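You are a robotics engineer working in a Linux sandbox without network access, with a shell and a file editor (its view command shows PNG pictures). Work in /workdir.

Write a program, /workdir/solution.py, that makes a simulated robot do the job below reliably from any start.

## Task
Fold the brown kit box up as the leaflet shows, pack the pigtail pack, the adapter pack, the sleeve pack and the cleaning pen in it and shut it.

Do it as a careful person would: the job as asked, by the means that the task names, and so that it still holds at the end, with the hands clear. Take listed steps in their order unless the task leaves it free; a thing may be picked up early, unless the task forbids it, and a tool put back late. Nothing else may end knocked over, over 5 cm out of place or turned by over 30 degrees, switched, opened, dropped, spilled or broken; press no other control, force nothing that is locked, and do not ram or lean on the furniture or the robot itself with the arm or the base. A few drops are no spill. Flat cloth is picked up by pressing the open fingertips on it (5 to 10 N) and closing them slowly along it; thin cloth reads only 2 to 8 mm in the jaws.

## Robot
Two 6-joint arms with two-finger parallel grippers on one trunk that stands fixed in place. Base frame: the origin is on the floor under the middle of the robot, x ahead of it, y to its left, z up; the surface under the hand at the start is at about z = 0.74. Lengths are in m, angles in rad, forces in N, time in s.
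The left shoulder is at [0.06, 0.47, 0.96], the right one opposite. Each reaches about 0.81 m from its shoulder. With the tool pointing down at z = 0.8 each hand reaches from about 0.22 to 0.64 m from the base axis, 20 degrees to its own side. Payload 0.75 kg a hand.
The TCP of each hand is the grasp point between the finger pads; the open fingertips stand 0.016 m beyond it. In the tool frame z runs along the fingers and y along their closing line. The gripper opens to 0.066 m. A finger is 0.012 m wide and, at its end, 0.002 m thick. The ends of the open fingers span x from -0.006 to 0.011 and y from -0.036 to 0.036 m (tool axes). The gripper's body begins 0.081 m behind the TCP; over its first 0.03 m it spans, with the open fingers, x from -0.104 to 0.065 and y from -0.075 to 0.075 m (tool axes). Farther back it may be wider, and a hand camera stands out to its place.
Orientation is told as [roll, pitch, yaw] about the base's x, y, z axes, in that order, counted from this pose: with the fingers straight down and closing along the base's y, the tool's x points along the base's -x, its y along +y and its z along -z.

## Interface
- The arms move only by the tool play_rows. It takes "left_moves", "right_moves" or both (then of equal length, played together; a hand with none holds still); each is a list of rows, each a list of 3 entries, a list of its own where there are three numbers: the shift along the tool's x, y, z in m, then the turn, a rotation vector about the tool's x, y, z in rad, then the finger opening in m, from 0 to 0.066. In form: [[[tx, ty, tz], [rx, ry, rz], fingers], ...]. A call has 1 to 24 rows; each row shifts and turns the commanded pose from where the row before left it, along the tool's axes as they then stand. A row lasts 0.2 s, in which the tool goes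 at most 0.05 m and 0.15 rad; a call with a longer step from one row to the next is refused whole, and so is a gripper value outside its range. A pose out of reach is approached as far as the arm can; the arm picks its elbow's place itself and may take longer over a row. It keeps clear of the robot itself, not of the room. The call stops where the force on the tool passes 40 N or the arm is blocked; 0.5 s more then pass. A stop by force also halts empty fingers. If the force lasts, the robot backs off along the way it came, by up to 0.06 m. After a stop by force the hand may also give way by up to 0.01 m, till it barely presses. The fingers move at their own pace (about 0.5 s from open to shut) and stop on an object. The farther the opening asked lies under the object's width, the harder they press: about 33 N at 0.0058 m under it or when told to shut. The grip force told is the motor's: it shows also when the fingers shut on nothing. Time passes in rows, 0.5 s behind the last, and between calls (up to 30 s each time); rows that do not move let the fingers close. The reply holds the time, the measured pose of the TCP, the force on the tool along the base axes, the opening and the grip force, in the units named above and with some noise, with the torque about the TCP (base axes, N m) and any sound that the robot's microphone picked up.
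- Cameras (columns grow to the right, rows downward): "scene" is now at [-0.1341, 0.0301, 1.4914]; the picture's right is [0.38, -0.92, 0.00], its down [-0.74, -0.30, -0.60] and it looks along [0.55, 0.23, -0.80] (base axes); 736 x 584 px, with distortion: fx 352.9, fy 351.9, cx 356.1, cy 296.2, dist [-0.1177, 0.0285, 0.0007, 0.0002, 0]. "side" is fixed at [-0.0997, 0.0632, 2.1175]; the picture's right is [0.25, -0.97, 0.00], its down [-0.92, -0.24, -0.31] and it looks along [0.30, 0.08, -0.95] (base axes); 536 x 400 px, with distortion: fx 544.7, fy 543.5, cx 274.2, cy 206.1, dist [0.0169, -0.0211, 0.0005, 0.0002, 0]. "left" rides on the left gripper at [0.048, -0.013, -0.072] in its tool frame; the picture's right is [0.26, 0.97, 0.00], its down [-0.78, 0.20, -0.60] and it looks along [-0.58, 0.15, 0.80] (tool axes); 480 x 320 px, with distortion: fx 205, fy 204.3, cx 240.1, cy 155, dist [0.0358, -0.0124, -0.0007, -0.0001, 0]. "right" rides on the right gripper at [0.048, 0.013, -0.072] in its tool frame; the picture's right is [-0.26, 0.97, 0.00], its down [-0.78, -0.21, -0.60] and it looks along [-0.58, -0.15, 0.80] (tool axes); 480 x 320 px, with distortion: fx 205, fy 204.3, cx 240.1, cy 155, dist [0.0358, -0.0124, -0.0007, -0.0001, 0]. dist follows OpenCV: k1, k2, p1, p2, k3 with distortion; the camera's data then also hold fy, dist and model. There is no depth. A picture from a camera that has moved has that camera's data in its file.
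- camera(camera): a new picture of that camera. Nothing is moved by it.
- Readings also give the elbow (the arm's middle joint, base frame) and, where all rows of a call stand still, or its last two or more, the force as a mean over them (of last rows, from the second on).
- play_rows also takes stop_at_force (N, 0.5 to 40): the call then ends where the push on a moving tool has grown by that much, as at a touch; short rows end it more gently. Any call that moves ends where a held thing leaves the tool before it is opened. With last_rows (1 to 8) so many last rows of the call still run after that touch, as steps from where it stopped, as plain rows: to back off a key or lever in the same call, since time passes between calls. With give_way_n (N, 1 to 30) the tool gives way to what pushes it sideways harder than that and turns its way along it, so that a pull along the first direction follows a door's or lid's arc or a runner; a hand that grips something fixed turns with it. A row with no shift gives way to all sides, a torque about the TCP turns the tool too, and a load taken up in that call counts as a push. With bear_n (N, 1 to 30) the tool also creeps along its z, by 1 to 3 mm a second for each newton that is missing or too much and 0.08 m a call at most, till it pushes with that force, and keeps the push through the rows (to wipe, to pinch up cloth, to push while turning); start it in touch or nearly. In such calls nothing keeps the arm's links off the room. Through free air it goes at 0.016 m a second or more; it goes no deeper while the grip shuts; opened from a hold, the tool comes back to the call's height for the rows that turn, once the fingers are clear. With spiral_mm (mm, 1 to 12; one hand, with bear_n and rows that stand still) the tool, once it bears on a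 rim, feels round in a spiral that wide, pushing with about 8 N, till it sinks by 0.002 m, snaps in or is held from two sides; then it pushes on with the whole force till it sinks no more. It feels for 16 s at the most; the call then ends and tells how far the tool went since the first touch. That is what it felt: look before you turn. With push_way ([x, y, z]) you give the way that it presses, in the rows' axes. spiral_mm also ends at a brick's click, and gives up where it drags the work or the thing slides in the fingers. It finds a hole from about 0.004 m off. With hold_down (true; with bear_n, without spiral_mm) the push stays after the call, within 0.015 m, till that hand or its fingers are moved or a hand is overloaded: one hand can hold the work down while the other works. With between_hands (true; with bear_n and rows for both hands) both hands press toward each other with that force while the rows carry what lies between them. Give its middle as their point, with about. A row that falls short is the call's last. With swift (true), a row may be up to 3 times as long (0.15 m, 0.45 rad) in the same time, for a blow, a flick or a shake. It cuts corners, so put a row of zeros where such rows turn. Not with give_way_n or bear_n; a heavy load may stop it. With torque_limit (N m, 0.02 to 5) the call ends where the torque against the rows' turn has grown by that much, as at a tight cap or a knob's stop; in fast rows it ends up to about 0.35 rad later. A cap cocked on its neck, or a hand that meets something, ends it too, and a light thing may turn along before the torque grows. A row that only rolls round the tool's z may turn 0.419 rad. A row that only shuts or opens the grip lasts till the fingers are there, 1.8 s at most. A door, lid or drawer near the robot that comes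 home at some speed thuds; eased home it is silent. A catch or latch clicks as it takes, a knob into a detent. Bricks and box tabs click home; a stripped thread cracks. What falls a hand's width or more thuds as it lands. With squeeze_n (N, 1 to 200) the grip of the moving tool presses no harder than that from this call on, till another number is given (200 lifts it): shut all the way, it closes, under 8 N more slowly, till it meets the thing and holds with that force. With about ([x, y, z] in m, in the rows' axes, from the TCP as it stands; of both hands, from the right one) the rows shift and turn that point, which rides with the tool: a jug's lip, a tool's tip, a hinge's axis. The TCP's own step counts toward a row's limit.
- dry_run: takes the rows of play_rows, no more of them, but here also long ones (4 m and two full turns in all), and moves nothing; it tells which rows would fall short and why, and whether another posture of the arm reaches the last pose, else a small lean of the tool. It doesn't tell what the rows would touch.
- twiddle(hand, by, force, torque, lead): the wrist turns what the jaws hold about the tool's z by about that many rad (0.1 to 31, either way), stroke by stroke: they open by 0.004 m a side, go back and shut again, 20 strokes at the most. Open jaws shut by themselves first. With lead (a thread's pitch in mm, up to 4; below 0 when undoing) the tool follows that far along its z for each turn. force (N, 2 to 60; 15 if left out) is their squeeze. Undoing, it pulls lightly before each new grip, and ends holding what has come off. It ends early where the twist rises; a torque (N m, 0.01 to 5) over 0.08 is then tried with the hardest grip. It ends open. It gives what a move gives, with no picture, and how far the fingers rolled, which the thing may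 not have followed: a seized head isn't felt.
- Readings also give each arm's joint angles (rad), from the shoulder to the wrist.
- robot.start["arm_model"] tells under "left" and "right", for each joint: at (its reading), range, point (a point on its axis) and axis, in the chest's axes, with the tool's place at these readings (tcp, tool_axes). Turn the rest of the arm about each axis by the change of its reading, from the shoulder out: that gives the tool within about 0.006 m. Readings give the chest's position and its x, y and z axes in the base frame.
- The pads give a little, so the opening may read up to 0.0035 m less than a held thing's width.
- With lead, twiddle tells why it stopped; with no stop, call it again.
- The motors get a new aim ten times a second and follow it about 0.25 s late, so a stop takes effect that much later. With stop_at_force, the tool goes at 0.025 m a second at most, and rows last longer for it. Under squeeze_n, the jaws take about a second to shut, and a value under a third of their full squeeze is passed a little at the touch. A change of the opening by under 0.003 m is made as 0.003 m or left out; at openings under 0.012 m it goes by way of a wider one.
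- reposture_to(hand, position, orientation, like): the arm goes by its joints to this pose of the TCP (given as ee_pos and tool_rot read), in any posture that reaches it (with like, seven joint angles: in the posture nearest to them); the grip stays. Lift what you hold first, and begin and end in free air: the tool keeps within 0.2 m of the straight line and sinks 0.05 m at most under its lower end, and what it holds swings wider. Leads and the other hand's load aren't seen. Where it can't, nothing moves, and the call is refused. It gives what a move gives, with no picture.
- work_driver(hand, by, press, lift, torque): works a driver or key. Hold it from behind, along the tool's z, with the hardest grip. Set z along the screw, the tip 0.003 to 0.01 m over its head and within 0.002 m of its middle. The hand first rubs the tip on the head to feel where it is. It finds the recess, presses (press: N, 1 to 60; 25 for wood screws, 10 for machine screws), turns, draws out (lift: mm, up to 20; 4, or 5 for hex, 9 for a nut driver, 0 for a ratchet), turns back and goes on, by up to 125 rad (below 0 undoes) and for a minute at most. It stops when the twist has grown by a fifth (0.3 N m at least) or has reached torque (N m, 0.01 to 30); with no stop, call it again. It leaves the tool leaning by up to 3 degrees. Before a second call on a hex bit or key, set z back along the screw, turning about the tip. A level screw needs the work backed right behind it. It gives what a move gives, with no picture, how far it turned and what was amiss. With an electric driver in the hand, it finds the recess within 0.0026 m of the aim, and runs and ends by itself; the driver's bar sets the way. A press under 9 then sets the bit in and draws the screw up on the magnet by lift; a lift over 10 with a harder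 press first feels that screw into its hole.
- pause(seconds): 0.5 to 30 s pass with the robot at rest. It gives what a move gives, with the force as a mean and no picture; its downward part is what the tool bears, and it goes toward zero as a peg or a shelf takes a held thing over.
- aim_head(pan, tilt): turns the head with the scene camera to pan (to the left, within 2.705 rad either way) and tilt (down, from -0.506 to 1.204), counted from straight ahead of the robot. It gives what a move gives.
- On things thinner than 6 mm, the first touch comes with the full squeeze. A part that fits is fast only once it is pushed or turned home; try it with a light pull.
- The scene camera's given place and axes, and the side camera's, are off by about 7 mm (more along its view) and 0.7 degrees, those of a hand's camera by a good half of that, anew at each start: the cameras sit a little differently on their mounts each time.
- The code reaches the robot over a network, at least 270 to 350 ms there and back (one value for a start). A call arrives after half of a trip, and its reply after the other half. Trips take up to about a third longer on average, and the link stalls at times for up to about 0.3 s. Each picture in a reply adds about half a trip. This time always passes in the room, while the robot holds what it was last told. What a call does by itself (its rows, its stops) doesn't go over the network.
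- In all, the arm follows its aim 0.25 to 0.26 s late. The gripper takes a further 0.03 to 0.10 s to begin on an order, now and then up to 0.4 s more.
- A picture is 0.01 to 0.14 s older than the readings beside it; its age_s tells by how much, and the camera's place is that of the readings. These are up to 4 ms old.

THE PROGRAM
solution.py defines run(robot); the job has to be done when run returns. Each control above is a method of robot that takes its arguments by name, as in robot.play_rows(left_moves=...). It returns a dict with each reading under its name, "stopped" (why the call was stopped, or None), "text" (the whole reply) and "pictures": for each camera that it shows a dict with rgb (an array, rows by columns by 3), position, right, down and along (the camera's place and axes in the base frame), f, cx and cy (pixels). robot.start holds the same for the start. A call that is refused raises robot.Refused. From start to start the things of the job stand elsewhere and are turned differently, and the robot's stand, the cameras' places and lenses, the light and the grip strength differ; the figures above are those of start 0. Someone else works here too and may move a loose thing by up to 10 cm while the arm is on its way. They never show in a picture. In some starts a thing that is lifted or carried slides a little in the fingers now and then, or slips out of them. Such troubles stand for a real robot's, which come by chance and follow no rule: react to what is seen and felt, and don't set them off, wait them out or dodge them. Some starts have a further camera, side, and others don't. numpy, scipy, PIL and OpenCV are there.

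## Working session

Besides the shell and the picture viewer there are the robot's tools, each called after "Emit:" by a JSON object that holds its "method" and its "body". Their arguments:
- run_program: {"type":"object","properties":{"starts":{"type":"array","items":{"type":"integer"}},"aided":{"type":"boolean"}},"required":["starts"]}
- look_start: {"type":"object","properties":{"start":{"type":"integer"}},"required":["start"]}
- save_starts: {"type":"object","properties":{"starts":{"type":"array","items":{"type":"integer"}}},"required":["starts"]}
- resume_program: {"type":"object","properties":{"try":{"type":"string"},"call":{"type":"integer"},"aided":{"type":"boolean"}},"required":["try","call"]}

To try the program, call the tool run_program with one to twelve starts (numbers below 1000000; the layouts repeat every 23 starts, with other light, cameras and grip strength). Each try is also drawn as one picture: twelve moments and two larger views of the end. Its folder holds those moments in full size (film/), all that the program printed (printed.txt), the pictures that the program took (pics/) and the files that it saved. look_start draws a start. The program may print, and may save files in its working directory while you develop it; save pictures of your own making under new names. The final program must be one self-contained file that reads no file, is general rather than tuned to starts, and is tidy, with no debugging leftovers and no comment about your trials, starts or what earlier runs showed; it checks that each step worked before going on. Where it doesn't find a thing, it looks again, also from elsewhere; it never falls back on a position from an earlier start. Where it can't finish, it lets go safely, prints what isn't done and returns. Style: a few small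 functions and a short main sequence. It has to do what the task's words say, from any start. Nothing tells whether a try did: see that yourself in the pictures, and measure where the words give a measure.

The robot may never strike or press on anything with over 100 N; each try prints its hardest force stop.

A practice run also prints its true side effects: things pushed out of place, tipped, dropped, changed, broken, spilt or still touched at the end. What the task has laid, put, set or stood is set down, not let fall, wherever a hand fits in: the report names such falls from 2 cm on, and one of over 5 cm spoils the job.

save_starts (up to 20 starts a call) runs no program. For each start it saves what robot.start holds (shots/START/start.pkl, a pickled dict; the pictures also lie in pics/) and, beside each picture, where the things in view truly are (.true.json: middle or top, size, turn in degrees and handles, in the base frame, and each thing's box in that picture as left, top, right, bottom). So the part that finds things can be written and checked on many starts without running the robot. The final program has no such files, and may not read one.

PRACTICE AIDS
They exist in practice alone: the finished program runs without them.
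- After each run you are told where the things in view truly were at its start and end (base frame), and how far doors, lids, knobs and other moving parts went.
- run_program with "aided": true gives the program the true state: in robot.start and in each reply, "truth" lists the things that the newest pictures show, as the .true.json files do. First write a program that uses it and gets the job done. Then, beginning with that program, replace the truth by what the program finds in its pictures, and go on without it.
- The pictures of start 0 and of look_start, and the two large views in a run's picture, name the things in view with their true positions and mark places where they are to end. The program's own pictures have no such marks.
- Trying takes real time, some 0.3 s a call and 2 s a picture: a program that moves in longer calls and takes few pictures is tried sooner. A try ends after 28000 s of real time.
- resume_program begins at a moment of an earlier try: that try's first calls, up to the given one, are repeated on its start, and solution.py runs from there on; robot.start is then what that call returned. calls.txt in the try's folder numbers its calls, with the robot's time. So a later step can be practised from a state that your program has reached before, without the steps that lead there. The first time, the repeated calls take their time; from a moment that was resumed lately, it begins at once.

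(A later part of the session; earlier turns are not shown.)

```bash
cd /workdir; cat src/10_geom.py src/20_arm.py src/58_room.py src/59_moves.py
```

```text
import re
from contextlib import suppress
from functools import partial
from itertools import product
from typing import NamedTuple

import cv2
import numpy as np
from scipy.ndimage import map_coordinates
from scipy.optimize import least_squares
from scipy.spatial.transform import Rotation

TABLE = 0.74
CARD = 0.003
OPEN = 0.066
TIP = 0.017  # from the TCP to the fingertips
X, Y, Z = np.eye(3)


class Failed(Exception):
    """A step that did not work."""


def require(condition, fault):
    if not condition:
        raise Failed(fault)


# ---------------------------------------------------------------- geometry

def turn(vector):
    return cv2.Rodrigues(np.asarray(vector, float))[0]


def turn_of(rotation):
    return Rotation.from_matrix(rotation).as_rotvec()


def frame(rotation=np.eye(3), position=(0, 0, 0)):
    pose = np.eye(4)
    pose[:3, :3], pose[:3, 3] = rotation, position
    return pose


def nudge(six):
    """The pose of a rotation vector and a shift."""
    return frame(turn(six[:3]), six[3:])


def between(a, b):
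    """Rotation vector and shift from pose a to pose b, in the axes of a."""
    step = np.linalg.solve(a, b)
    return np.r_[turn_of(step[:3, :3]), step[:3, 3]]


def hinge(axis, point, angle):
    rotation = turn(np.asarray(axis) * angle)
    return frame(rotation, point - rotation @ point)


def on_table(x, y, yaw):
    return frame(turn(Z * yaw), (x, y, TABLE))


def yaw_of(pose):
    return np.arctan2(pose[1, 0], pose[0, 0])


def place(pose, points):
    return np.asarray(points) @ pose[:3, :3].T + pose[:3, 3]


def unit(v):
    return v / (np.linalg.norm(v, axis=-1, keepdims=True) + 1e-12)


def cos(degrees):
    return np.cos(np.radians(degrees))


def sin(degrees):
    return np.sin(np.radians(degrees))


def heading(degrees):
    return np.array([cos(degrees), sin(degrees), 0])


def tool(spin=0, lean=0, toward=0):
    """Fingers down, spun about the vertical, then leant so that they point toward a bearing (degrees)."""
    leaning = turn(np.cross(heading(toward), Z) * np.radians(lean))
    return leaning @ turn(Z * np.radians(spin)) @ np.diag([-1.0, 1, -1])


def fingertips(pose):
    return place(pose, Z * TIP)


def tip_at(point, rotation, side=0.0):
    """The tool pose that puts the fingertips (or a point aside of them along tool y) at a point."""
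    return frame(rotation, np.asarray(point) - rotation @ (0, side, TIP))


# ---------------------------------------------------------------- arms

JOINTS = [0, 1, 3, 4, 5, 6]
SLACK = np.array([2.9, 11.3, 7.3, 2.5, 3.5, 2]) * 1e-3  # how far each joint trails its command
STIFFNESS = np.array([43, 265, 227, 78, 37, 10.4])  # N m per rad
FIRM = 12  # beyond this downward push, in N, a change of the push takes up no more slack
PLATFORM = (0.175, 0.85)  # the x and z within which the robot's own platform lies


def hand_points(poses, grip):
    """The outermost points of the fingers, the gripper's body and the wrist at tool poses."""
    hand = np.array([(x, s * y, z) for s in (-1, 1) for x, y, z in (
        (0, grip / 2 + 0.002, TIP), (0, grip / 2 + 0.031, -0.033), (0.03, grip / 2 + 0.037, -0.06), (-0.03, grip / 2 + 0.037, -0.06),
        (0, 0.08, -0.08), (0.065, 0.03, -0.08), (-0.104, 0.03, -0.08), (0, 0.04, -0.2))])
    return hand @ np.swapaxes(poses[..., :3, :3], -1, -2) + poses[..., None, :3, 3]


def stop_row(reply):
    """How many rows of a stopped call were played to their end."""
    found = re.search(r"row (\d+)", reply["stopped"])
    return int(found.group(1)) - 1 if found else 0


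class Mark(NamedTuple):
    """A true tool pose, the force that the fingertips are to put on things there, and the opening."""
    pose: np.ndarray
    push: np.ndarray = np.zeros(3)
    grip: float = None

    def toward(self, other, part):
        step = between(self.pose, other.pose)
        grip = None if other.grip is None else self.grip + (other.grip - self.grip) * part
        return Mark(self.pose @ nudge(step * part), self.push + (other.push - self.push) * part, grip)


class Arm:
    """One arm's kinematics, with the errors of its readings and what it was last told."""

    def __init__(self, name, reading):
        model = reading["arm_model"][name]
        chest = np.array(reading["chest position"])
        self.name = name
        self.axes = unit(np.array(model["axis"])[JOINTS])
        self.points = np.array(model["point"])[JOINTS] + chest
        self.rest = np.array(model["at"])[JOINTS]
        self.limits = np.array(model["range"])[JOINTS]
        self.home = frame(turn(turn_of(np.transpose(model["tool_axes"]))), model["tcp"] + chest)
        self.offset, self.bias = np.zeros((2, 6))
        self.grip = OPEN
        self.read(reading)
        self.mount = np.linalg.solve(self.read_pose, camera_pose(reading["pictures"][name]))
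        self.restart()

    def chain(self, q):
        """The tool's pose, the joints' axes and a point on each."""
        pose, axes, points = np.eye(4), [], []
        for axis, point, angle in zip(self.axes, self.points, q - self.rest):
            axes.append(pose[:3, :3] @ axis)
            points.append(place(pose, point))
            pose = pose @ hinge(axis, point, angle)
        return pose @ self.home, np.array(axes), np.array(points)

    def solve(self, pose, q):
        """The joint angles near q for a tool pose, or None."""
        for _ in range(40):
            now, axes, points = self.chain(q)
            miss = np.r_[turn_of(pose[:3, :3] @ now[:3, :3].T), pose[:3, 3] - now[:3, 3]]
            if np.abs(miss).max() < 2e-5:
                return q
            jac = np.c_[axes, np.cross(axes, now[:3, 3] - points)].T
            step = np.linalg.solve(jac.T @ jac + 1e-6 * np.eye(6), jac.T @ miss)
            q = q + step * min(1, 0.4 / np.abs(step).max())
        return None

    def read(self, reading):
        rotation = Rotation.from_euler("xyz", reading[self.name + "_tool_rot"]).as_matrix()
        self.read_pose = frame(rotation @ tool(), reading[self.name + "_ee_pos"])
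        self.q = np.array(reading[self.name + "_joint angles"])[JOINTS]
        finer = self.solve(self.read_pose, self.q)
        if finer is not None and np.abs(finer - self.q).max() < 0.02:
            self.q = finer
        self.force = np.array(reading[self.name + "_force"])
        self.width, self.grip_force = reading[self.name + "_grip_width"], reading[self.name + "_grip_force"]

    def restart(self):
        """The commanded pose is the measured one: at the start and after a stop."""
        self.slack, self.bend, self.lead = np.zeros((3, 6))
        self.push = np.zeros(3)
        self.catch_up()

    def catch_up(self):
        """Reckon the commanded pose from the measured one."""
        self.command, self.aim = self.chain(self.q + self.lead)[0], self.q

    def learn(self):
        """At rest in free air, what the joints fall short by tells how much more to lead them."""
        self.bias = self.bias + 0.3 * np.clip(self.aim - self.q, -0.025, 0.025)

    @property
    def pose(self):
        """Where the tool truly is."""
        return self.chain(self.q + self.offset)[0]

    @property
    def goal(self):
        """Where the tool is meant to be."""
        return self.chain(self.aim + self.offset)[0]

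    def within_limits(self, q):
        return q is not None and np.all(np.abs(q - self.offset - self.limits.mean(1)) < np.ptp(self.limits, axis=1) / 2 - 0.04)

    def posture(self, pose):
        """The true joint angles for a tool pose with the wrist unflipped, or None."""
        for spin in (0, 2, -2):
            q = self.solve(pose, np.r_[self.rest[:3], 0, 1.2, spin])
            if q is not None:
                q[5] = (q[5] + np.pi) % (2 * np.pi) - np.pi
                if self.within_limits(q) and q[4] > 0.15:
                    return q
        return None

    def at_ease(self, pose):
        """Whether a pose is reached with the wrist neither stretched out nor rolled to its end."""
        q = self.posture(pose)
        return q is not None and q[4] > 0.2 and abs(q[5]) < 2.7

    def plan(self, marks, step):
        """Joint readings, pushes and openings, row by row, on straight lines through marks."""
        last, q, path = Mark(self.goal, self.push, self.grip), self.aim + self.offset, []
        for mark in marks:
            mark = mark if isinstance(mark, Mark) else Mark(mark)
            mark = mark._replace(grip=last.grip if mark.grip is None else mark.grip)
            leg = self.straight(q, last, mark, step) or [(joints, mark.push, mark.grip) for joints in self.swing(q, mark.pose)]
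            last, q = mark, leg[-1][0]
            path += [(joints - self.offset, push, grip) for joints, push, grip in leg]
        return path

    def straight(self, q, start, end, step):
        """The rows from one mark to the next, or None where the joints can't follow or the turn is wide."""
        turning, shift = np.linalg.norm(between(start.pose, end.pose).reshape(2, 3), axis=1)
        count, leg = 1 + int(max(shift / step, turning / min(0.12, 16 * step), np.linalg.norm(end.push - start.push) / 3.1)), []
        for part in np.arange(1, count + 1) / count:
            now = start.toward(end, part)
            q = self.solve(now.pose, q)
            if turning > 1.5 or not self.within_limits(q):
                return None
            leg.append((q, now.push, now.grip))
        return leg

    def swing(self, q, pose):
        """Rows for a wide turn in free air: it goes by the joints, so that the wrist turns the right way round, and arches a little."""
        def arched(part):
            joints = q + part * (end - q)
            over = self.chain(joints)[0]
            over[2, 3] = max(over[2, 3], np.interp(part, (0, 1), heights) + 0.025 * np.sin(np.pi * part))
            higher = self.solve(over, joints)
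            return higher if self.within_limits(higher) else joints

        end = self.posture(pose)
        heights = [self.chain(q)[0][2, 3], pose[2, 3]]
        if end is None or min(heights) < TABLE + 0.075:
            raise Failed(f"the {self.name} hand does not reach {pose[:3, 3].round(3)}")
        poses = [self.chain(arched(part))[0] for part in np.linspace(0, 1, 9)]
        steps = np.array([between(a, b) for a, b in zip(poses, poses[1:])])
        count = 1 + int(8 * np.linalg.norm(steps.reshape(-1, 2, 3) / [[0.13], [0.038]], axis=2).max())
        return [arched(part) for part in np.arange(1, count + 1) / count]

    def row(self, q, push, grip):
        """The row that takes the joints to q, led by their slack, by the shoulder's sag and by what a push bends them."""
        pose, axes, points = self.chain(q)
        levers = np.cross(axes, place(pose, Z * TIP) - points)
        bend = levers @ push / STIFFNESS
        self.slack = np.clip(self.slack + (q - self.aim + (bend - self.bend) * (push[2] > -FIRM)) / 0.003, -1, 1)
        self.bend, self.push, self.grip = bend, push, grip
        self.lead = bend + self.slack * SLACK + self.bias
        reach = np.linalg.norm(place(pose, Z * -0.1)[:2] - points[1, :2])
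        self.lead[1] += (reach - 0.37) * (0.03 * self.slack[1] - 0.047) - 0.003
        command = self.chain(q + self.lead)[0]
        nearest = min((x for x, _, z in hand_points(command, grip) if z < PLATFORM[1]), default=1)
        command[0, 3] += max(0, min(PLATFORM[0] + 0.005 - nearest, pose[0, 3] - command[0, 3] + 0.01))
        step = between(self.command, command)
        step *= min(1, 0.049 / (np.linalg.norm(step[3:]) + 1e-9), 0.149 / (np.linalg.norm(step[:3]) + 1e-9))
        self.command, self.aim = self.command @ nudge(step), q
        return [step[3:].tolist(), step[:3].tolist(), float(self.grip)]


class Rig:
    """The robot: its two arms, its cameras and what is known of the box."""

    def __init__(self, robot):
        self.robot = robot
        self.left, self.right = self.arms = [Arm(name, robot.start) for name in ("left", "right")]
        self.head_error = np.eye(4)
        self.box, self.folds = on_table(0.35, 0.15, 0), {"back wall": 0, "lid": 0}
        self.leaflet, self.edges, self.items, self.packed = None, None, {}, set()
        self.site = self.holder = None
        self.heard = ""

    def note(self, reply):
        self.reply = reply
        self.heard += reply["text"]
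        for arm in self.arms:
            arm.read(reply)
        return reply

    def move(self, paths, step=0.035, wait=0, **options):
        """Take each arm through its poses. Tells whether the way was gone without a stop."""
        plans = {arm: arm.plan(marks, step) for arm, marks in paths.items()}
        count = max(map(len, plans.values())) + wait
        for first in range(0, count, 24):
            rows = {arm.name + "_moves": [arm.row(*plan[min(k, len(plan) - 1)]) for k in range(first, min(first + 24, count))]
                    for arm, plan in plans.items()}
            reply = self.note(self.robot.play_rows(**rows, **options))
            log(self, rows, options)
            if reply["stopped"]:
                return self.resume({arm: plan[min(first + stop_row(reply), len(plan) - 1):] for arm, plan in plans.items()}, step, wait)
            if "out of reach" in reply["text"]:
                self.regain(plans)
                self.reply = reply
                return False
        return True

    def resume(self, rest, step, wait):
        """A stop slackens both arms, so a hand that held presses again. If the stop came from a press, the move goes on with a lighter one."""
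        reply = self.reply
        eased = [arm for arm in self.arms if arm.name + " hand" in reply["stopped"] and arm.push[2] < (-FIRM if arm in rest else 0)]
        holding = {arm: [(arm.aim, arm.push, arm.grip)] for arm in self.arms if arm not in rest and arm.push.any()}
        for arm in self.arms:
            arm.restart()
        holding, rest = ({arm: [Mark(arm.chain(q + arm.offset)[0], push * (0.85 if arm in eased else 1), grip) for q, push, grip in plan]
                          for arm, plan in plans.items()} for plans in (holding, rest))
        if holding:
            self.move(holding, 0.004)
        self.reply = reply
        return bool(eased) and self.move(rest, 1.5 * step, wait)

    def regain(self, moved):
        """After a row that fell short, only free air tells where the command is."""
        for arm in moved:
            arm.catch_up()
        if any(arm.push.any() for arm in moved):
            self.move({arm: [arm.goal, frame(position=0.05 * Z) @ arm.goal] for arm in moved}, 0.01, wait=2)
            self.regain(moved)

    def go(self, arm, *poses, grip=None, step=0.035, wait=0):
        """Move one arm through free air."""
        arm.grip = arm.grip if grip is None else grip
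        if not self.move({arm: poses}, step, wait):
            raise Failed(f"the {arm.name} hand was stopped on its way: {self.reply['stopped']}")

    def look(self, arm=None):
        """A picture from a hand, or from the head."""
        name = arm.name if arm else "scene"
        reply = self.robot.camera(camera=name)
        picture, self.heard = reply["pictures"][name], self.heard + reply["text"]
        view = View(picture, arm.pose @ arm.mount if arm else camera_pose(picture) @ self.head_error, arm)
        log_look(self, reply, view)
        return view


# ---------------------------------------------------------------- room to work in

def off_leaflet(rig, points):
    """How far points are in front of the leaflet or beside it."""
    behind, aside, up = np.moveaxis(place(np.linalg.inv(rig.leaflet), points), -1, 0)
    return np.maximum(0.577 * up - behind, np.abs(aside) - 0.21)


def off_edge(rig, points):
    """How far points are inside the table's edges."""
    return (rig.edges[:, 3] - points @ rig.edges[:, :3].T).min(-1)


def room(rig, arm, poses, grip=OPEN):
    """For tool poses, how far the arm is from the end of its reach and the hand from the robot's platform, the leaflet and the table's edge."""
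    points = hand_points(poses, grip)
    sunk = 0 if grip else 0.06  # shut fingers are there to press, and for that the command lies lower
    platform = (points[..., ::2] - PLATFORM - (0.005, sunk)).max(-1)
    wrist = poses[..., :3, 3] - 0.2 * poses[..., :3, 2] - arm.points[1]
    reach = 0.594 + np.minimum(wrist[..., 2], 0) / 3 - np.linalg.norm(wrist, axis=-1)
    return np.min([reach, platform.min(-1), off_leaflet(rig, points).min(-1) - 0.005, off_edge(rig, points[..., 0, :]) + 0.01], 0)


def reaching(rig, arm, points, *wanted):
    """A wanted attitude, or else the most upright one, in which the shut fingertips reach some points from above; or None."""
    for rotation in (*wanted, *(tool(spin, lean, spin) for lean in (0, 15, -15, 25, -30, 35, 45) for spin in (0, 25, -25, 50, -50))):
        poses = np.array([tip_at(point + up * Z, rotation) for point in points for up in (0, 0.08)])
        if room(rig, arm, poses, 0).min() > 0 and all(arm.posture(pose) is not None for pose in poses):
            return rotation
    return None


def off_item(name, pose, points):
    """How far points are from an item, seen from above."""
    length, width, _ = ITEMS[name]
    local = np.abs(place(np.linalg.inv(on_table(*pose)), points)[..., :2])
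    return (local - (length / 2000 + 0.02 * (name == "cleaning pen"), width / 2000)).max(-1)


def off_items(rig, points, but=None):
    return np.min([np.ones(points.shape[:-1])] + [off_item(name, pose, points) for name, pose in rig.items.items() if name != but], 0)


class Site(NamedTuple):
    """Near where the box is to lie, and what has to be reached there: each an arm, its pose on the box and its opening."""
    x: float
    y: float
    hands: list


def station(rig, site, turning=False):
    """The pose for the box nearest to a site in which its floor is on the table, it is clear of the leaflet and the hands have room."""
    shifts = np.array(list(product(np.arange(-0.08, 0.101, 0.005), np.arange(-0.22, 0.061, 0.01), [0])))
    card = np.vstack([place(pose, SLABS[name][0][:len(PANELS[name][3])]) for name, pose in panel_poses(np.eye(4), rig.folds).items()])
    best = (np.inf, None)
    for yaw in np.radians(np.arange(-20, 31, 5)) if turning else [yaw_of(rig.box)]:
        poses = np.tile(on_table(site.x, site.y, yaw), (len(shifts), 1, 1))
        poses[:, :3, 3] += shifts
        points = card @ poses[0, :3, :3].T + poses[:, None, :3, 3]
        clear = np.minimum(off_leaflet(rig, points).min(1), off_edge(rig, points[:, :4]).min(1) + 0.015)
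        margin = np.min([room(rig, arm, poses @ pose, grip) for arm, pose, grip in site.hands], 0)
        cost = np.linalg.norm(shifts, axis=1) + 0.15 * (abs(yaw) + abs(yaw - yaw_of(rig.box)) / 2)
        cost += 12 * np.maximum(0.003 - clear, 0) + 6 * np.maximum(0.008 - margin, 0)
        best = min(best, (cost.min(), poses[cost.argmin()], margin[cost.argmin()]), key=lambda found: found[0])
    debug("station", site.x, site.y, best[1][:2, 3], np.degrees(yaw_of(best[1])).round(), round(best[2], 3))
    return best[1]


def off_site(rig, site):
    return np.linalg.norm((station(rig, site) - rig.box)[:3, 3])


# ---------------------------------------------------------------- moves about the box (lengths in mm, angles in degrees)

def spot(base, point, rotation, side=0.0):
    """The tool pose with the fingertips, or a point aside of them, at a point of a frame."""
    return base @ tip_at(np.divide(point, 1000), rotation, side / 1000)


def pushing(pose, base, force, grip=None):
    return Mark(pose, base[:3, :3] @ force, grip)


def raised(pose, height):
    """The pose straight above, with the fingertips at least so high over the table."""
    return frame(pose[:3, :3], pose[:3, 3] + Z * max(0, TABLE + height / 1000 - place(pose, Z * TIP)[2]))


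def handy(arm, *poses):
    """The spin, none or half a turn, with which the wrist does not roll to its end in some poses."""
    rolls = [np.pi if q is None else abs(q[5]) for q in map(arm.posture, poses)]
    return 180 * (max(rolls) > 2.85)


def work(rig, arm, marks, step, **options):
    """Take one hand through marks, by so many mm a row."""
    if not rig.move({arm: marks}, step / 1000, **options):
        raise Failed(f"the {arm.name} hand was stopped: {rig.reply['stopped']}")


def set_grip(rig, arm, opening, squeeze=200):
    arm.grip = min(opening / 1000, OPEN)
    rig.move({arm: [Mark(arm.goal, arm.push)]}, wait=2 if squeeze == 200 else 8, squeeze_n=squeeze)


def let_go(rig, arm):
    """Ease off what a hand presses on."""
    if arm.push.any():
        work(rig, arm, [arm.goal, frame(position=0.01 * Z) @ arm.goal], 5)


def hop(rig, arm, pose, grip, height=85):
    """Go up, over and down to a pose."""
    let_go(rig, arm)
    rig.go(arm, raised(arm.goal, height))
    rig.go(arm, raised(pose, height), grip=grip)
    work(rig, arm, [pose], 16)
    arm.learn()


def backed(pose, distance):
    return pose @ frame(position=-distance * Z)


def release(rig, arm, grip):
    """Stop pushing, open the fingers and draw them back."""
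    if arm.push.any():
        work(rig, arm, [arm.goal], 5)
    set_grip(rig, arm, 1000 * grip)
    rig.go(arm, backed(arm.goal, 0.025), raised(backed(arm.goal, 0.025), 90), step=0.02)


def aside(rig, arm):
    """Take a hand out of the way."""
    let_go(rig, arm)
    if np.linalg.norm(between(arm.goal, parked(arm))) > 0.05:
        rig.go(arm, raised(arm.goal, 110), parked(arm))


def withdraw(rig):
    """Let go and take both hands away, last the one that holds the box down."""
    for arm in sorted(rig.arms, key=lambda arm: -arm.push[2]):
        with suppress(Failed, rig.robot.Refused):
            if arm.goal[2, 3] < TABLE + 0.12:
                release(rig, arm, arm.width + 0.02 * (arm.width > 0.001))
        with suppress(Failed, rig.robot.Refused):
            aside(rig, arm)


def other(rig, arm):
    return rig.left if arm is rig.right else rig.right


class Hold(NamedTuple):
    """Where and how a hand presses the box on the table with shut fingertips."""
    hand: str
    point: tuple
    rotation: np.ndarray
    force: float = 20

    def on(self, rig):
        return getattr(rig, self.hand), spot(np.eye(4), self.point, self.rotation), 0

    def pose(self, rig, box):
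        """The tool's pose for a pose of the box, in another attitude where the hand has no room."""
        tip = place(box, np.divide(self.point, 1000))
        rotation = reaching(rig, getattr(rig, self.hand), [tip], box[:3, :3] @ self.rotation)
        if rotation is None:
            raise Failed(f"the {self.hand} hand does not reach the box")
        return tip_at(tip, rotation)


def press(rig, arm, pose, force):
    """Press down at a pose; the second half of the force is set by what the first half reads."""
    work(rig, arm, [Mark(pose, arm.push), Mark(pose, -force / 2 * Z)], 4, wait=1)
    more = np.clip(force + 4 - arm.force[2], -4, force / 2 + 2)
    work(rig, arm, [Mark(pose, arm.push - more * Z)], 4)
    debug('   pressed', arm.name, force, round(more, 1), arm.force)


def hold(rig, how):
    """Press on the box, after a last look from just above whether it is still there."""
    arm = getattr(rig, how.hand)
    for _ in range(3):
        hop(rig, arm, frame(position=0.014 * Z) @ how.pose(rig, rig.box), 0, max(85, how.point[2] + 50))
        if locate(rig) < 0.015:
            return press(rig, arm, spot(rig.box, how.point, rig.box[:3, :3].T @ arm.goal[:3, :3]), how.force)
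    raise Failed("the box does not stay in its place")


def brace(rig, arm, base, force=7):
    """Let a hand that presses on the card lean against a push that will come toward a crease."""
    work(rig, arm, [Mark(arm.goal, arm.push[2] * Z + force * base[:3, 0])], 4, wait=1)
    work(rig, arm, [Mark(arm.goal, arm.push + np.clip(0.7 * (arm.force[2] - 24), -4, 6) * Z)], 4)


def slide(rig, holds, target):
    """Draw the box to a pose with the hands that press on it, each led against the table's friction and then by what it still lags."""
    way, paths, lags = between(rig.box, target), {}, {}
    parts = np.linspace(0, 1, 2 + int((np.linalg.norm(way[3:]) + 0.25 * abs(way[2])) / 0.008))
    for how in holds:
        arm = getattr(rig, how.hand)
        tips = np.array([fingertips(rig.box @ nudge(way * part) @ np.linalg.solve(rig.box, arm.goal)) for part in parts])
        turning = between(arm.goal, how.pose(rig, target))[:3]
        poses = [tip_at(tip, arm.goal[:3, :3] @ turn(turning * part)) for tip, part in zip(tips, parts)]
        leads = np.interp(len(parts), (4, 16), (0.12, 0.25)) * how.force * unit(np.gradient(tips, axis=0))
        paths[arm] = [Mark(pose, lead + arm.push[2] * Z) for pose, lead in zip(poses, leads)]
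        lags[arm] = tips[0] - fingertips(arm.pose), unit(leads[-1])
    rig.move(paths, 0.012, wait=1)
    for arm, (before, ahead) in lags.items():
        lag = (fingertips(arm.goal) - fingertips(arm.pose) - before) @ ahead
        debug('   lag', arm.name, round(1000 * lag))
        paths[arm] = [Mark(frame(position=min(lag + 0.004, 0.05) * ahead) @ arm.goal, arm.push)] * 3 + [Mark(arm.goal, arm.push[2] * Z)]
    rig.move(paths, 0.012)
    rig.box = target


def bring(rig, site, holder, helper=None, within=0.007):
    """Slide the box to a site and keep hold of it there. It takes a second hand to turn it."""
    arm, rig.site, rig.holder = getattr(rig, holder.hand), site, holder
    for _ in range(4):
        if not arm.push.any() or np.linalg.norm(1000 * place(np.linalg.solve(rig.box, arm.pose), Z * TIP) - holder.point) > 12:
            hold(rig, holder)
        target = station(rig, site, helper is not None)
        if abs(between(rig.box, target)[2]) > np.radians(4):
            hold(rig, helper)
            slide(rig, [holder, helper], target)
            aside(rig, other(rig, arm))
        elif off_site(rig, site) > within:
            slide(rig, [holder], station(rig, site))
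        else:
            return
        locate(rig)
    require(off_site(rig, site) < 0.02, "the box could not be slid")
```

```bash
cd /workdir; cat src/60_fold.py src/65_front.py src/75_close.py src/80_main.py
```

```text
# ---------------------------------------------------------------- folding a panel that lies flat

def crease_frame(box, name, along=0):
    """The frame on the table under a flat panel's hinge, with x across the panel."""
    _, point, bearing, _ = PANELS[name]
    return box @ frame(turn(Z * np.radians(bearing)), np.r_[point, 0] / 1000) @ frame(position=Y * along / 1000)


def sprung_back(angle):
    """The angle that a crease keeps after it was bent to an angle."""
    return 0.57 * (angle - 11)


def finger(base, attitude, x, z, lean=5, push=(0, 0, 0), grip=56, outer=1):
    """The mark for the outer (or the inner) fingertip at a point of a crease's frame, leant from an attitude toward the hinge."""
    rotation = turn(Y * np.radians(lean)) @ attitude
    return pushing(spot(base, (x, 0, z), rotation, outer * grip / 2 * np.sign(rotation[0, 1])), base, push, grip / 1000)


def stroke(rig, arm, base, attitude, lean, width, angle, force, push):
    """Bear on a panel's edge with one finger and carry it up without a halt. Tells whether the finger still feels it."""
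    mark, outside = partial(finger, base, attitude, lean=lean), arm.goal
    seat = [mark(width, -0.5, push=(-part * force, 0, -3)) for part in (0, 1)]
    work(rig, arm, [Mark(frame(position=-0.0125 * Z) @ outside, -3 * Z), *seat], 4, wait=1)
    shift = np.clip(1000 * (place(arm.pose, Z * TIP) - place(arm.goal, Z * TIP)) @ base[:3, 0] + 1.5, -10, 0)
    snap(rig, 'seated gf %.1f shift %.1f' % (arm.grip_force, shift), arm, base, ())
    arc = np.linspace(0, angle, angle // 4)[1:]
    work(rig, arm, [mark(width * cos(a) + shift, width * sin(a), push=(-np.interp(a, (22, 36), (force, push)), 0, 0)) for a in arc], 8)
    kept = arm.grip_force > 0.6
    snap(rig, 'lifted gf %.1f' % arm.grip_force, arm, base, ())
    work(rig, arm, [mark(width * cos(angle) + shift, width * sin(angle)), frame(position=Z * (width * sin(angle) - 12) / 1000) @ outside, outside], 10)
    return kept


def lift(rig, arm, name, width, attitude, along=0, angle=44, lean=5, clear=9, push=6):
    """Lift a panel's edge so that its crease sets a little; the other hand holds the box down."""
    for force in (10.7, 11, 12, 12, 14, 14):
        brace(rig, other(rig, arm), crease_frame(rig.box, name))
        locate(rig)
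        base = crease_frame(rig.box, name, along)
        hop(rig, arm, finger(base, attitude, width + clear, 12, lean).pose, 0.056)
        if stroke(rig, arm, base, attitude, lean, width, angle, force, push):
            return snap(rig, 'set', arm, base)
        rig.go(arm, raised(arm.goal, 85))
        locate(rig)
        bring(rig, rig.site, rig.holder, within=0.01)
    raise Failed(f"the {name} could not be lifted")


def push_over(rig, arm, base, width, attitude, angle, leans):
    """Get a finger under a lifted panel and push it round its hinge. Tells whether the finger felt it when about upright."""
    mark = partial(finger, base, attitude)

    def under(a, force=3):
        radius = width - min(0.3 * a, 11)
        x, z = radius * cos(a) + 1.5 * sin(a), 1.5 + radius * sin(a) - 1.5 * cos(a)
        push = -force * sin(a) - np.interp(a, (30, 60), (6, 0)) * (force > 0), 0, force * cos(a) * (a > 10)
        return mark(x, max(z, 3), np.interp(a, (0, angle), leans), push)

    angles = np.linspace(0, angle, angle // 8)
    arc, upright = [under(a) for a in angles], np.sum(angles + leans[1] < 125)
    work(rig, arm, [mark(width + 10, 3, leans[0]), mark(width, 2, leans[0], (0, 0, -2))] + arc[:upright], 8, wait=1)
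    felt = arm.grip_force > 0.35
    snap(rig, 'upright gf %.1f' % arm.grip_force, arm, base, ())
    if felt:
        work(rig, arm, arc[upright:] + [under(angle, 9)] * (angle > 160), 8, wait=1)
    snap(rig, 'folded gf %.1f' % arm.grip_force, arm, base)
    start = angle if felt else angles[upright - 1]
    work(rig, arm, [under(a, 0) for a in np.linspace(start, 0.5 * angle, 6)] + [mark(width * cos(0.5 * angle) + 22, width - 8, leans[0])], 12)
    return felt


def fold(rig, name, width, spin, angle, along=(0, 0), roll=0, leans=(8, 8)):
    """Lift a flat panel with the left hand at one place along its crease, and push it over at another."""
    def pushed():
        return push_over(rig, rig.left, crease_frame(rig.box, name, along[1]), width, tool(spin + half, roll, -spin), angle, leans)

    ajar, half = name in rig.folds, handy(rig.left, finger(crease_frame(rig.box, name), tool(spin), width, 0).pose)
    if ajar:
        hop(rig, rig.left, finger(crease_frame(rig.box, name, along[1]), tool(spin + half), width + 10, 12).pose, 0.056)
    if not (ajar and pushed()):
        lift(rig, rig.left, name, width, tool(spin + half), along[0])
        rig.folds[name] = 20
        require(pushed(), f"the {name} slipped off the finger")
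    rig.folds[name] = sprung_back(angle)
    aside(rig, rig.left)
    snap(rig, name, rig.left)


# ---------------------------------------------------------------- sides and ears

FRONT_END = Hold("right", (0, -178, 6), tool(-10, 38, 80), 16)
FLOOR_FRONT = Hold("right", (0, -72, 6), tool(-10, 38, 80))
BACK_WALL = Hold("left", (70, 120, 6), tool(0, 20, -90), 14)


def rear_hold(rig, site):
    """The left hand's hold behind the tray: on the lid, but nearer where the lid is or will be under the robot's platform."""
    boxes = rig.box, station(rig, site, True)
    free = [point for point in ((0, 230, 6), (55, 190, 6)) if all(place(box, np.divide(point, 1000))[0] > 0.25 for box in boxes)]
    return Hold("left", free[0] if free else (55, 125, 6), tool(0, 25, -90), 14)


def side_site(rig, end):
    s = ENDS[end]
    edge = finger(crease_frame(np.eye(4), end + " side", 20 * s), tool(90 * s), 61, 0).pose
    return Site(0.372 - 0.027 * s, 0.195, [(rig.left, edge, 0.056), FLOOR_FRONT.on(rig)])


def place_blank(rig):
    bring(rig, side_site(rig, "far"), FRONT_END, BACK_WALL)


def raise_side(rig, end):
    s, site = ENDS[end], side_site(rig, end)
    bring(rig, site, FLOOR_FRONT, rear_hold(rig, site))
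    fold(rig, end + " side", 53.2, 90 * s, 132, (-20 * s, 20 * s))


def fold_ear(rig, arm, sx, sy, angle):
    """Sweep an ear round with one finger, then squeeze it toward its side so that it stays in."""
    def behind(a, upright, gap, grip, half=0):
        up, inward = np.array([sx * cos(upright), 0, sin(upright)]), np.array([-sx * sin(upright), 0, cos(upright)])
        way, back = cos(a) * sy * Y + sin(a) * inward, sin(a) * sy * Y - cos(a) * inward
        point = np.array([sx * 91.5, sy * 88.2, 1.5]) + 26 * up + 35 * way + gap * back
        return Mark(spot(rig.box, point, tool(sx * sy * min(a * 2 / 3, 90) + half), cos(half) * sy * grip / 2), grip=grip / 1000)

    half = handy(arm, *(behind(a, 72, 9, 40).pose for a in np.linspace(0, angle, 8)))
    hop(rig, arm, behind(0, 72, 33, 66, half).pose, OPEN)
    stages = np.array([(0, 72, 16, 66), (90, 72, 9, 62), (135, 78, 4, 40), (150, 86, 3, 26), (168, 90, 2, 13)])
    sweep = [behind(a, *(np.interp(a, stages[:, 0], s) for s in stages.T[1:]), half) for a in np.linspace(0, angle, angle // 11)]
    rig.move({arm: sweep}, 0.009, wait=1)
    snap(rig, 'ear', arm)
    work(rig, arm, [sweep[-3], raised(sweep[-3].pose, 70)], 8)


def ear_shows(rig, view, name):
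    """Whether an ear's top edge draws a line over the floor, as it does once the ear is folded in."""
    edge = np.array([(143, y, 1.5) for y in range(105, 128, 2)]) * (*np.sign(PANELS[name][1]), 1) / 1000
    light, contrasts = np.log(view.colour.sum(2) + 30), []
    for angle in range(50, 106, 3):
        pixels = view.project(place(panel_poses(rig.box, {**rig.folds, name: angle})[name], edge))
        across = np.arange(-2, 2.1, 0.5)[:, None] * unit(pixels[-1] - pixels[0])[::-1] * (1, -1)
        contrasts.append(np.median(np.ptp(sample(light, pixels[:, None] + across), axis=1)))
    debug('   ear', name, round(max(contrasts), 2))
    return max(contrasts) > 0.35


def fold_ears(rig):
    ears = {f"{end} {part} ear": angle for part, angle in (("front", 122), ("back", 170)) for end in ENDS}
    for name, angle in ears.items():
        sx, sy = np.sign(PANELS[name][1])
        site = Site(0.36, 0.195, [FRONT_END.on(rig), (rig.left, spot(np.eye(4), (131 * sx, 90 * sy, 20), tool()), OPEN)])
        if off_site(rig, site) > 0.02 or rig.holder is not FRONT_END or not rig.right.push.any():
            aside(rig, rig.left)
            bring(rig, site, FRONT_END, rear_hold(rig, site))
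        locate(rig)
        fold_ear(rig, rig.left, sx, sy, angle)
        rig.folds[name] = sprung_back(angle)
    withdraw(rig)
    snap(rig, 'ears', rig.left)
    locate(rig)
    view = rig.look()
    require(all(ear_shows(rig, view, name) for name in ears), "an ear is not folded in")


# ---------------------------------------------------------------- the front wall

FLOOR = Hold("left", (0, 10, 6), tool(0, 30, -90))
TRAY = {"near side": 90, "far side": 90, "near front ear": 90, "far front ear": 90, "front wall": 90, "wall top": 90, "inner wall": 90}


def on_side(end):
    return spot(np.eye(4), (ENDS[end] * 91.5, 30, 22), tool(90, 15, -90))


def front_site(rig):
    front = [(rig.right, finger(crease_frame(np.eye(4), "wall top"), tool(90), x, 0, lean).pose, 0.056) for x, lean in ((66, 5), (70, 52), (-40, 52))]
    return Site(0.36, 0.19, [FLOOR.on(rig), *front, *((rig.left, on_side(end), OPEN) for end in ENDS)])


def lift_inner_wall(rig):
    """Lift the inner wall till it stays ajar; the three panels in a row give way, so it takes a firm push."""
    for push in (7, 10, 12):
        bring(rig, front_site(rig), FLOOR, within=0.012)
        lift(rig, rig.right, "wall top", 57, tool(90), angle=48, push=push)
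        rig.go(rig.right, finger(crease_frame(rig.box, "wall top"), tool(90), 80, 25, 52))
        locate(rig, {"wall top": 10}, {"wall top": 35})
        if rig.folds["wall top"] > 7:
            return
    raise Failed("the inner wall does not stay lifted")


def bend_root(rig):
    """Reach under the lifted inner wall and push its root over."""
    right = rig.right
    mark = partial(finger, crease_frame(rig.box, "wall top", -15), tool(90), lean=52)

    def at_root(a, force):
        radius = np.interp(a, (30, 115), (18, 23))
        return mark(radius * cos(a), radius * sin(a), push=(-force * sin(a), 0, force * cos(a)))

    work(rig, right, [mark(66, 4), mark(40, 4), mark(22, 7)], 8)
    snap(rig, 'under gf %.1f' % right.grip_force, right, mark.args[0])
    work(rig, right, [at_root(a, 9) for a in range(30, 101, 10)], 4, wait=1)
    snap(rig, 'root gf %.1f' % right.grip_force, right, mark.args[0])
    work(rig, right, [at_root(100, 0), mark(15, 22), mark(60, 25)], 8)


def crease_wall_top(rig):
    """Lift the inner wall and push it over close to its root, so that the narrow wall top takes the fold."""
    left, right = rig.arms
    lift_inner_wall(rig)
    let_go(rig, left)
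    rig.go(left, spot(rig.box, (20, -126, 16), tool(0, 42, -90)))
    press(rig, left, spot(rig.box, (20, -126, 5), tool(0, 42, -90)), 20)
    bend_root(rig)
    aside(rig, right)
    snap(rig, 'creased', left)
    locate(rig, *({"wall top": angle} for angle in (10, 35, 60)))
    require(rig.folds["wall top"] > 45, "the wall top is not creased")


def pin(rig, x=1.5, z=47, grip=13, push=(0, 0, 0)):
    """The mark for the right hand with one finger outside the upright front wall and the other over its top."""
    return finger(crease_frame(rig.box, "front wall", -15), tool(90), x, z, 58, push, grip)


def front_angle(rig):
    """Look how far the front wall stands up."""
    locate(rig, *({"front wall": angle} for angle in (0, 22, 48)))
    return rig.folds["front wall"]


def raise_front(rig):
    """Push the front wall upright, open the fingers over its top and pin that in their V."""
    right = rig.right

    def mark(x, z, a=0):
        return finger(crease_frame(rig.box, "front wall", -15), tool(90), x, z, 50 + a / 11, (-a / 20, 0, 0), max(0, a - 56))

    if front_angle(rig) < 8:
        lift(rig, right, "front wall", 56, tool(90), -15, lean=30, clear=36)
    hop(rig, right, mark(95, 22).pose, 0, 100)
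    require(front_angle(rig) >= 8, "the front wall does not stay lifted")
    arc = [mark(42 * cos(a) + 1.5 * sin(a), 1.5 + 42 * sin(a) - 1.5 * cos(a), a) for a in range(10, 91, 10)]
    work(rig, right, [mark(64, 4)] + arc, 8, wait=1)
    snap(rig, 'raised', right)
    work(rig, right, [pin(rig, 1.5, 44, 22, (-3, 0, 0)), pin(rig, push=(-2, 0, -9))], 5, wait=1)
    snap(rig, 'pinned gf %.1f' % right.grip_force, right)
    require(right.width < 0.02 and right.grip_force > 1.5, "the front wall is not pinned")


def pinch_side(rig, end):
    """Stand a side upright between the fingers, so that its ear drops behind the front wall."""
    left, pose = rig.left, rig.box @ on_side(end)
    hop(rig, left, pose @ frame(tool(handy(left, pose)) @ tool()), OPEN)
    work(rig, left, [Mark(left.goal, grip=0)], 4, wait=3)
    require(0.001 < left.width < 0.006, f"the {end} side is not between the fingers")
    set_grip(rig, left, 30)
    snap(rig, 'side', rig.right)


def roll_in(rig):
    """Roll the inner wall over the ears with one finger."""
    base = crease_frame(rig.box, "front wall", 45)

    def on_inner_wall(b, grip, force=3.5, gap=0):
        r = np.interp(b, (0, 60), (40, 44))
        x, z = -6.9 - r * cos(b) - (1.5 + gap) * sin(b), 54.5 - r * sin(b) + (1.5 + gap) * cos(b)
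        return finger(base, tool(90), x, z, np.interp(b, (0, 60), (-30, -22)), (force * sin(b), 0, -force * cos(b) - 1), grip, -1)

    hop(rig, rig.left, on_inner_wall(0, 58, 0, 20).pose, 0.058, 100)
    work(rig, rig.left, [on_inner_wall(b, 58) for b in (0, 15, 30, 45)] + [on_inner_wall(64, 44)], 6)
    snap(rig, '64', rig.left, base)


def squeeze_wall(rig):
    """Squeeze the double wall shut; where its tabs stick on the floor, lifting it a little frees them."""
    left, pose = rig.left, rig.left.pose
    for up in (-2, 4, 8):
        work(rig, left, [Mark(pose, up * Z, 0.01)], 3, wait=3)
        debug('   squeezed', up, left.width, left.grip_force)
        if left.width < 0.02:
            break
    work(rig, left, [Mark(pose, -3 * Z)], 3)
    require(left.width < 0.02, "the inner wall does not go in")
    work(rig, left, [Mark(left.pose, -4 * Z, left.width)], 3, wait=1)
    rig.box = rig.box @ frame(position=Y * (place(np.linalg.solve(rig.box, left.pose), Z * TIP)[1] + 0.0905))
    snap(rig, 'eased gf %.1f' % left.grip_force, left)


def click_in(rig):
    """Hold the double wall shut with the left hand and press its top with the right, till the tabs click into the floor."""
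    right = rig.right
    for force in (20, 24, 24):
        work(rig, right, [pin(rig), pin(rig, 7, 50, 26)], 5)
        squeeze_wall(rig)
        work(rig, right, [pin(rig, grip=20, push=(-3, 0, 0)), pin(rig, push=(-3, 0, -force))], 5, wait=2)
        snap(rig, 'pressed', right)
        if "click" in rig.heard:
            break


def lock_front(rig):
    """Raise the front wall, roll the inner wall in and press its tabs into the floor."""
    bring(rig, front_site(rig), FLOOR, within=0.012)
    raise_front(rig)
    for end in ENDS:
        pinch_side(rig, end)
    roll_in(rig)
    click_in(rig)
    withdraw(rig)
    snap(rig, 'rolled', rig.left)
    rig.folds.update(TRAY)
    locate(rig, {"front wall": 90}, {"front wall": 50})
    require(rig.folds["front wall"] > 75, "the front wall does not stay up")
    rig.folds.update(TRAY)


# ---------------------------------------------------------------- the lid

WALL_TOP = Hold("right", (0, -89, 57), tool(0, 35, 90), 15)
BEHIND = spot(np.eye(4), (-30, 385, 16), tool(0, 52, -90))


def on_lid(x, y=208):
    return Hold("right", (x, y, 6), tool(70, 35, 80))


def wing_site(rig, end):
    s = ENDS[end]
    edge = finger(crease_frame(np.eye(4), end + " wing", 10 * s), tool(90 * s), 51, 0).pose
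    return Site(0.374 - 0.014 * s, -0.11, [(rig.left, edge, 0.056), on_lid(-35 * s).on(rig)])


def fold_flap(rig):
    """Crease the flap only so far that it stays springy: it is what keeps the lid shut."""
    site = Site(0.36, -0.11, [on_lid(0, 200).on(rig), (rig.left, BEHIND, 0), *wing_site(rig, "near").hands])
    bring(rig, site, rear_hold(rig, site), WALL_TOP)
    aside(rig, rig.left)
    bring(rig, site, on_lid(0, 200))
    fold(rig, "flap", 44.2, -90, 115, leans=(25, 45))


def fold_wing(rig, end):
    """Fold a wing flat onto the lid, so that it springs back no further than upright."""
    s = ENDS[end]
    bring(rig, wing_site(rig, end), on_lid(-35 * s))
    fold(rig, end + " wing", 43.2, 90 * s, 178, (10 * s, 22 * s), 12)


def on_panel(name, point, back, lid, flap=0):
    """Where a point of the flat blank is when the back wall, the lid and the flap stand at some angles."""
    return 1000 * place(panel_poses(np.eye(4), {"back wall": back, "lid": lid, "flap": flap})[name], np.divide(point, 1000))


def on_wing(back):
    """The tool's pose on the box for holding the near wing when the back wall stands at an angle."""
    rotation = turn(X * np.radians(back)) @ turn(Y * np.radians(10)) @ tool(-90, np.interp(back, (0, 40), (-15, 20)) - back, 90)
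    return spot(np.eye(4), on_panel("lid", (-83.5, 245, 22), back, 0), rotation)


def lift_lid(rig):
    """Take the lid by its near wing and raise it with the back wall, so that it stays ajar of the table."""
    left, site = rig.left, Site(0.375, -0.11, [(rig.left, on_wing(0), 0.04), (rig.left, BEHIND, 0), WALL_TOP.on(rig)])
    bring(rig, site, WALL_TOP, rear_hold(rig, site))
    hop(rig, left, rig.box @ on_wing(0), 0.04, 100)
    set_grip(rig, left, 0, 8)
    snap(rig, 'pinched', left)
    require(left.width > 0.001, "the wing is not between the fingers")
    work(rig, left, [rig.box @ on_wing(back) for back in (5, 10, 20, 30, 40, 50, 60, 66, 50, 40, 30, 20)], 12, wait=1)
    set_grip(rig, left, 30)
    rig.go(left, backed(left.goal, 0.06))
    hop(rig, left, rig.box @ BEHIND, 0, 140)
    locate(rig, {"back wall": 15})
    snap(rig, 'behind', left)
    require(rig.folds["back wall"] > 7, "the lid does not stay raised")


def lid_angle(rig):
    """Look how far the lid has come over: 0 when it lies flat, 180 when it is shut."""
    guesses = ((90, 90, 90), (85, 70, 60), (85, 52, 45), (65, 45, 60), (42, 32, 60), (15, 0, 60))
    locate(rig, *(dict(zip(("back wall", "lid", "flap"), guess)) for guess in guesses))
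    return rig.folds["back wall"] + rig.folds["lid"]


def swing_lid(rig):
    """Get under the lid and push it over the tray, which the other hand holds down till the flap comes near."""
    left, right = rig.arms
    low = tool(0, 44, 90)

    def behind_lid(t, force=1.5, gap=2):
        back = min(0.88 * t, 90)
        point = on_panel("lid", (-35, 289.5, -gap - 24 * np.tan(np.radians(max(0, 60 - t)))), back, t - back)
        rotation = tool(0, np.interp(t, (30, 70, 130, 160), (52, 60, 58, 50)), -90)
        return pushing(spot(rig.box, point, rotation), rig.box, force * np.array([0, -sin(t), cos(t)]))

    if not right.push.any():
        lid_angle(rig)
        hop(rig, left, rig.box @ BEHIND, 0, 140)
        hop(rig, right, spot(rig.box, (0, -160, 90), low), 0)
    let_go(rig, right)
    if rig.folds["back wall"] + rig.folds["lid"] < 135:
        work(rig, right, [spot(rig.box, (0, -89, 68), low)], 8)
        press(rig, right, spot(rig.box, (0, -89, 58), low), 9)
    work(rig, left, [spot(rig.box, (-30, 305, 16), tool(0, 52, -90))] + [behind_lid(t) for t in (25, 35, 45, *range(60, 141, 10), 147)], 12, wait=1)
    snap(rig, '147', left)
    if right.push.any():
        let_go(rig, right)
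        work(rig, right, [spot(rig.box, (0, -110, 76), low), spot(rig.box, (0, -160, 90), low)], 8)
    work(rig, left, [behind_lid(153), behind_lid(158)], 10, wait=1)
    rig.folds["back wall"] = 90
    require(locate(rig, {"lid": 67, "flap": 60}) < 0.02, "the lid has not come over the tray")
    snap(rig, '158', left)
    rig.go(right, spot(rig.box, (25, -160, 150), tool(0, 25, 90)), frame(position=(0, -0.01, 0.03)) @ straddle(rig, 68, 55).pose, grip=straddle(rig, 68, 55).grip)
    work(rig, right, [straddle(rig, 69, 55)], 6, wait=1)
    snap(rig, 'on flap', right)
    work(rig, left, [behind_lid(158, 0), behind_lid(158, 0, 25)], 8)


def straddle(rig, lid, flap, down=30):
    """The mark with one finger on the lid and the other on its flap."""
    on_top, in_front = on_panel("lid", (25, 292, -1), 90, lid), on_panel("flap", (25, 318.3 + down, -1), 90, lid, flap)
    _, ahead, up = on_top - in_front
    return Mark(spot(rig.box, (on_top + in_front) / 2, tool(0, np.degrees(np.arctan2(up, ahead)), 90)), grip=np.hypot(ahead, up) / 1000)


def insert_flap(rig):
    """Bend the flap in and lower it behind the front wall; if it lands on the wall, the hand is held up and bends it further."""
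    right = rig.right
    for bend in (118, 130, 130):
        for stage in ((70, 72), (71, 95), (72, bend), (76, bend - 3), (80, bend - 12, 22)):
            work(rig, right, [straddle(rig, *stage)], 4, wait=1)
        held_up = 1000 * (right.pose - right.goal)[2, 3] + right.force[2]
        snap(rig, 'in %.1f' % held_up, right)
        if held_up < 10:
            return
    raise Failed("the flap does not go in")


def tuck(rig):
    """Put the flap in and press the lid home, with the other hand behind the back wall."""
    left, right = rig.arms
    rear = tool(90, 35, -90)

    def on_top(lid, lean, grip, force=2):
        return pushing(spot(rig.box, on_panel("lid", (25, 292, -1), 90, lid), tool(0, lean, 90), grip / 2), rig.box, (0, 0, -force), grip / 1000)

    rig.go(left, frame(position=0.09 * rig.box[:3, 1]) @ left.goal, spot(rig.box, (20, 125, 110), rear), spot(rig.box, (20, 118, 45), rear), grip=0.06)
    work(rig, left, [spot(rig.box, (20, 102, 42), rear)], 6, wait=1)
    snap(rig, 'backed', left)
    insert_flap(rig)
    for mark in (on_top(81, 25, 42), on_top(84, 10, 42), on_top(87, 0, 40), on_top(90, 0, 36), on_top(90, 0, 36, 8)):
        work(rig, right, [mark], 4, wait=1)
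    snap(rig, 'home', right)
    work(rig, right, [right.goal, raised(right.goal, 70)], 5)
    aside(rig, right)
    work(rig, left, [spot(rig.box, (20, 125, 45), rear)], 10)
    aside(rig, left)


def shut(rig):
    swing_lid(rig)
    tuck(rig)
    snap(rig, 'shut', rig.left)
    require(lid_angle(rig) > 171, "the lid does not stay shut")


# ---------------------------------------------------------------- the job

STEPS = {
    "find the blank": survey,
    "make room": clear_table,
    "place the blank": place_blank,
    "raise the far side": partial(raise_side, end="far"),
    "raise the near side": partial(raise_side, end="near"),
    "fold the ears in": fold_ears,
    "crease the wall top": crease_wall_top,
    "lock the front wall": lock_front,
    "pack the items": pack,
    "fold the flap": fold_flap,
    "fold the far wing": partial(fold_wing, end="far"),
    "fold the near wing": partial(fold_wing, end="near"),
    "raise the lid": lift_lid,
    "shut the box": shut}


def attempt(rig, name):
    """Try a step a few times, with the hands taken away in between. Tells whether it worked."""
    for _ in range(4):
        try:
            STEPS[name](rig)
            return True
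        except (Failed, rig.robot.Refused) as fault:
            debug('FAILED', name, fault, __import__('traceback').format_exc()[-400:] if 'stopped' in str(fault) else '')
            print(f"Could not {name}: {fault}.")
            withdraw(rig)
    return False


def run(robot):
    rig, names = Rig(robot), list(STEPS)
    for k, name in enumerate(names):
        if not attempt(rig, name):
            return print("Not done:", ", ".join(names[k:]))
    print("The box is folded, packed and shut.")
```

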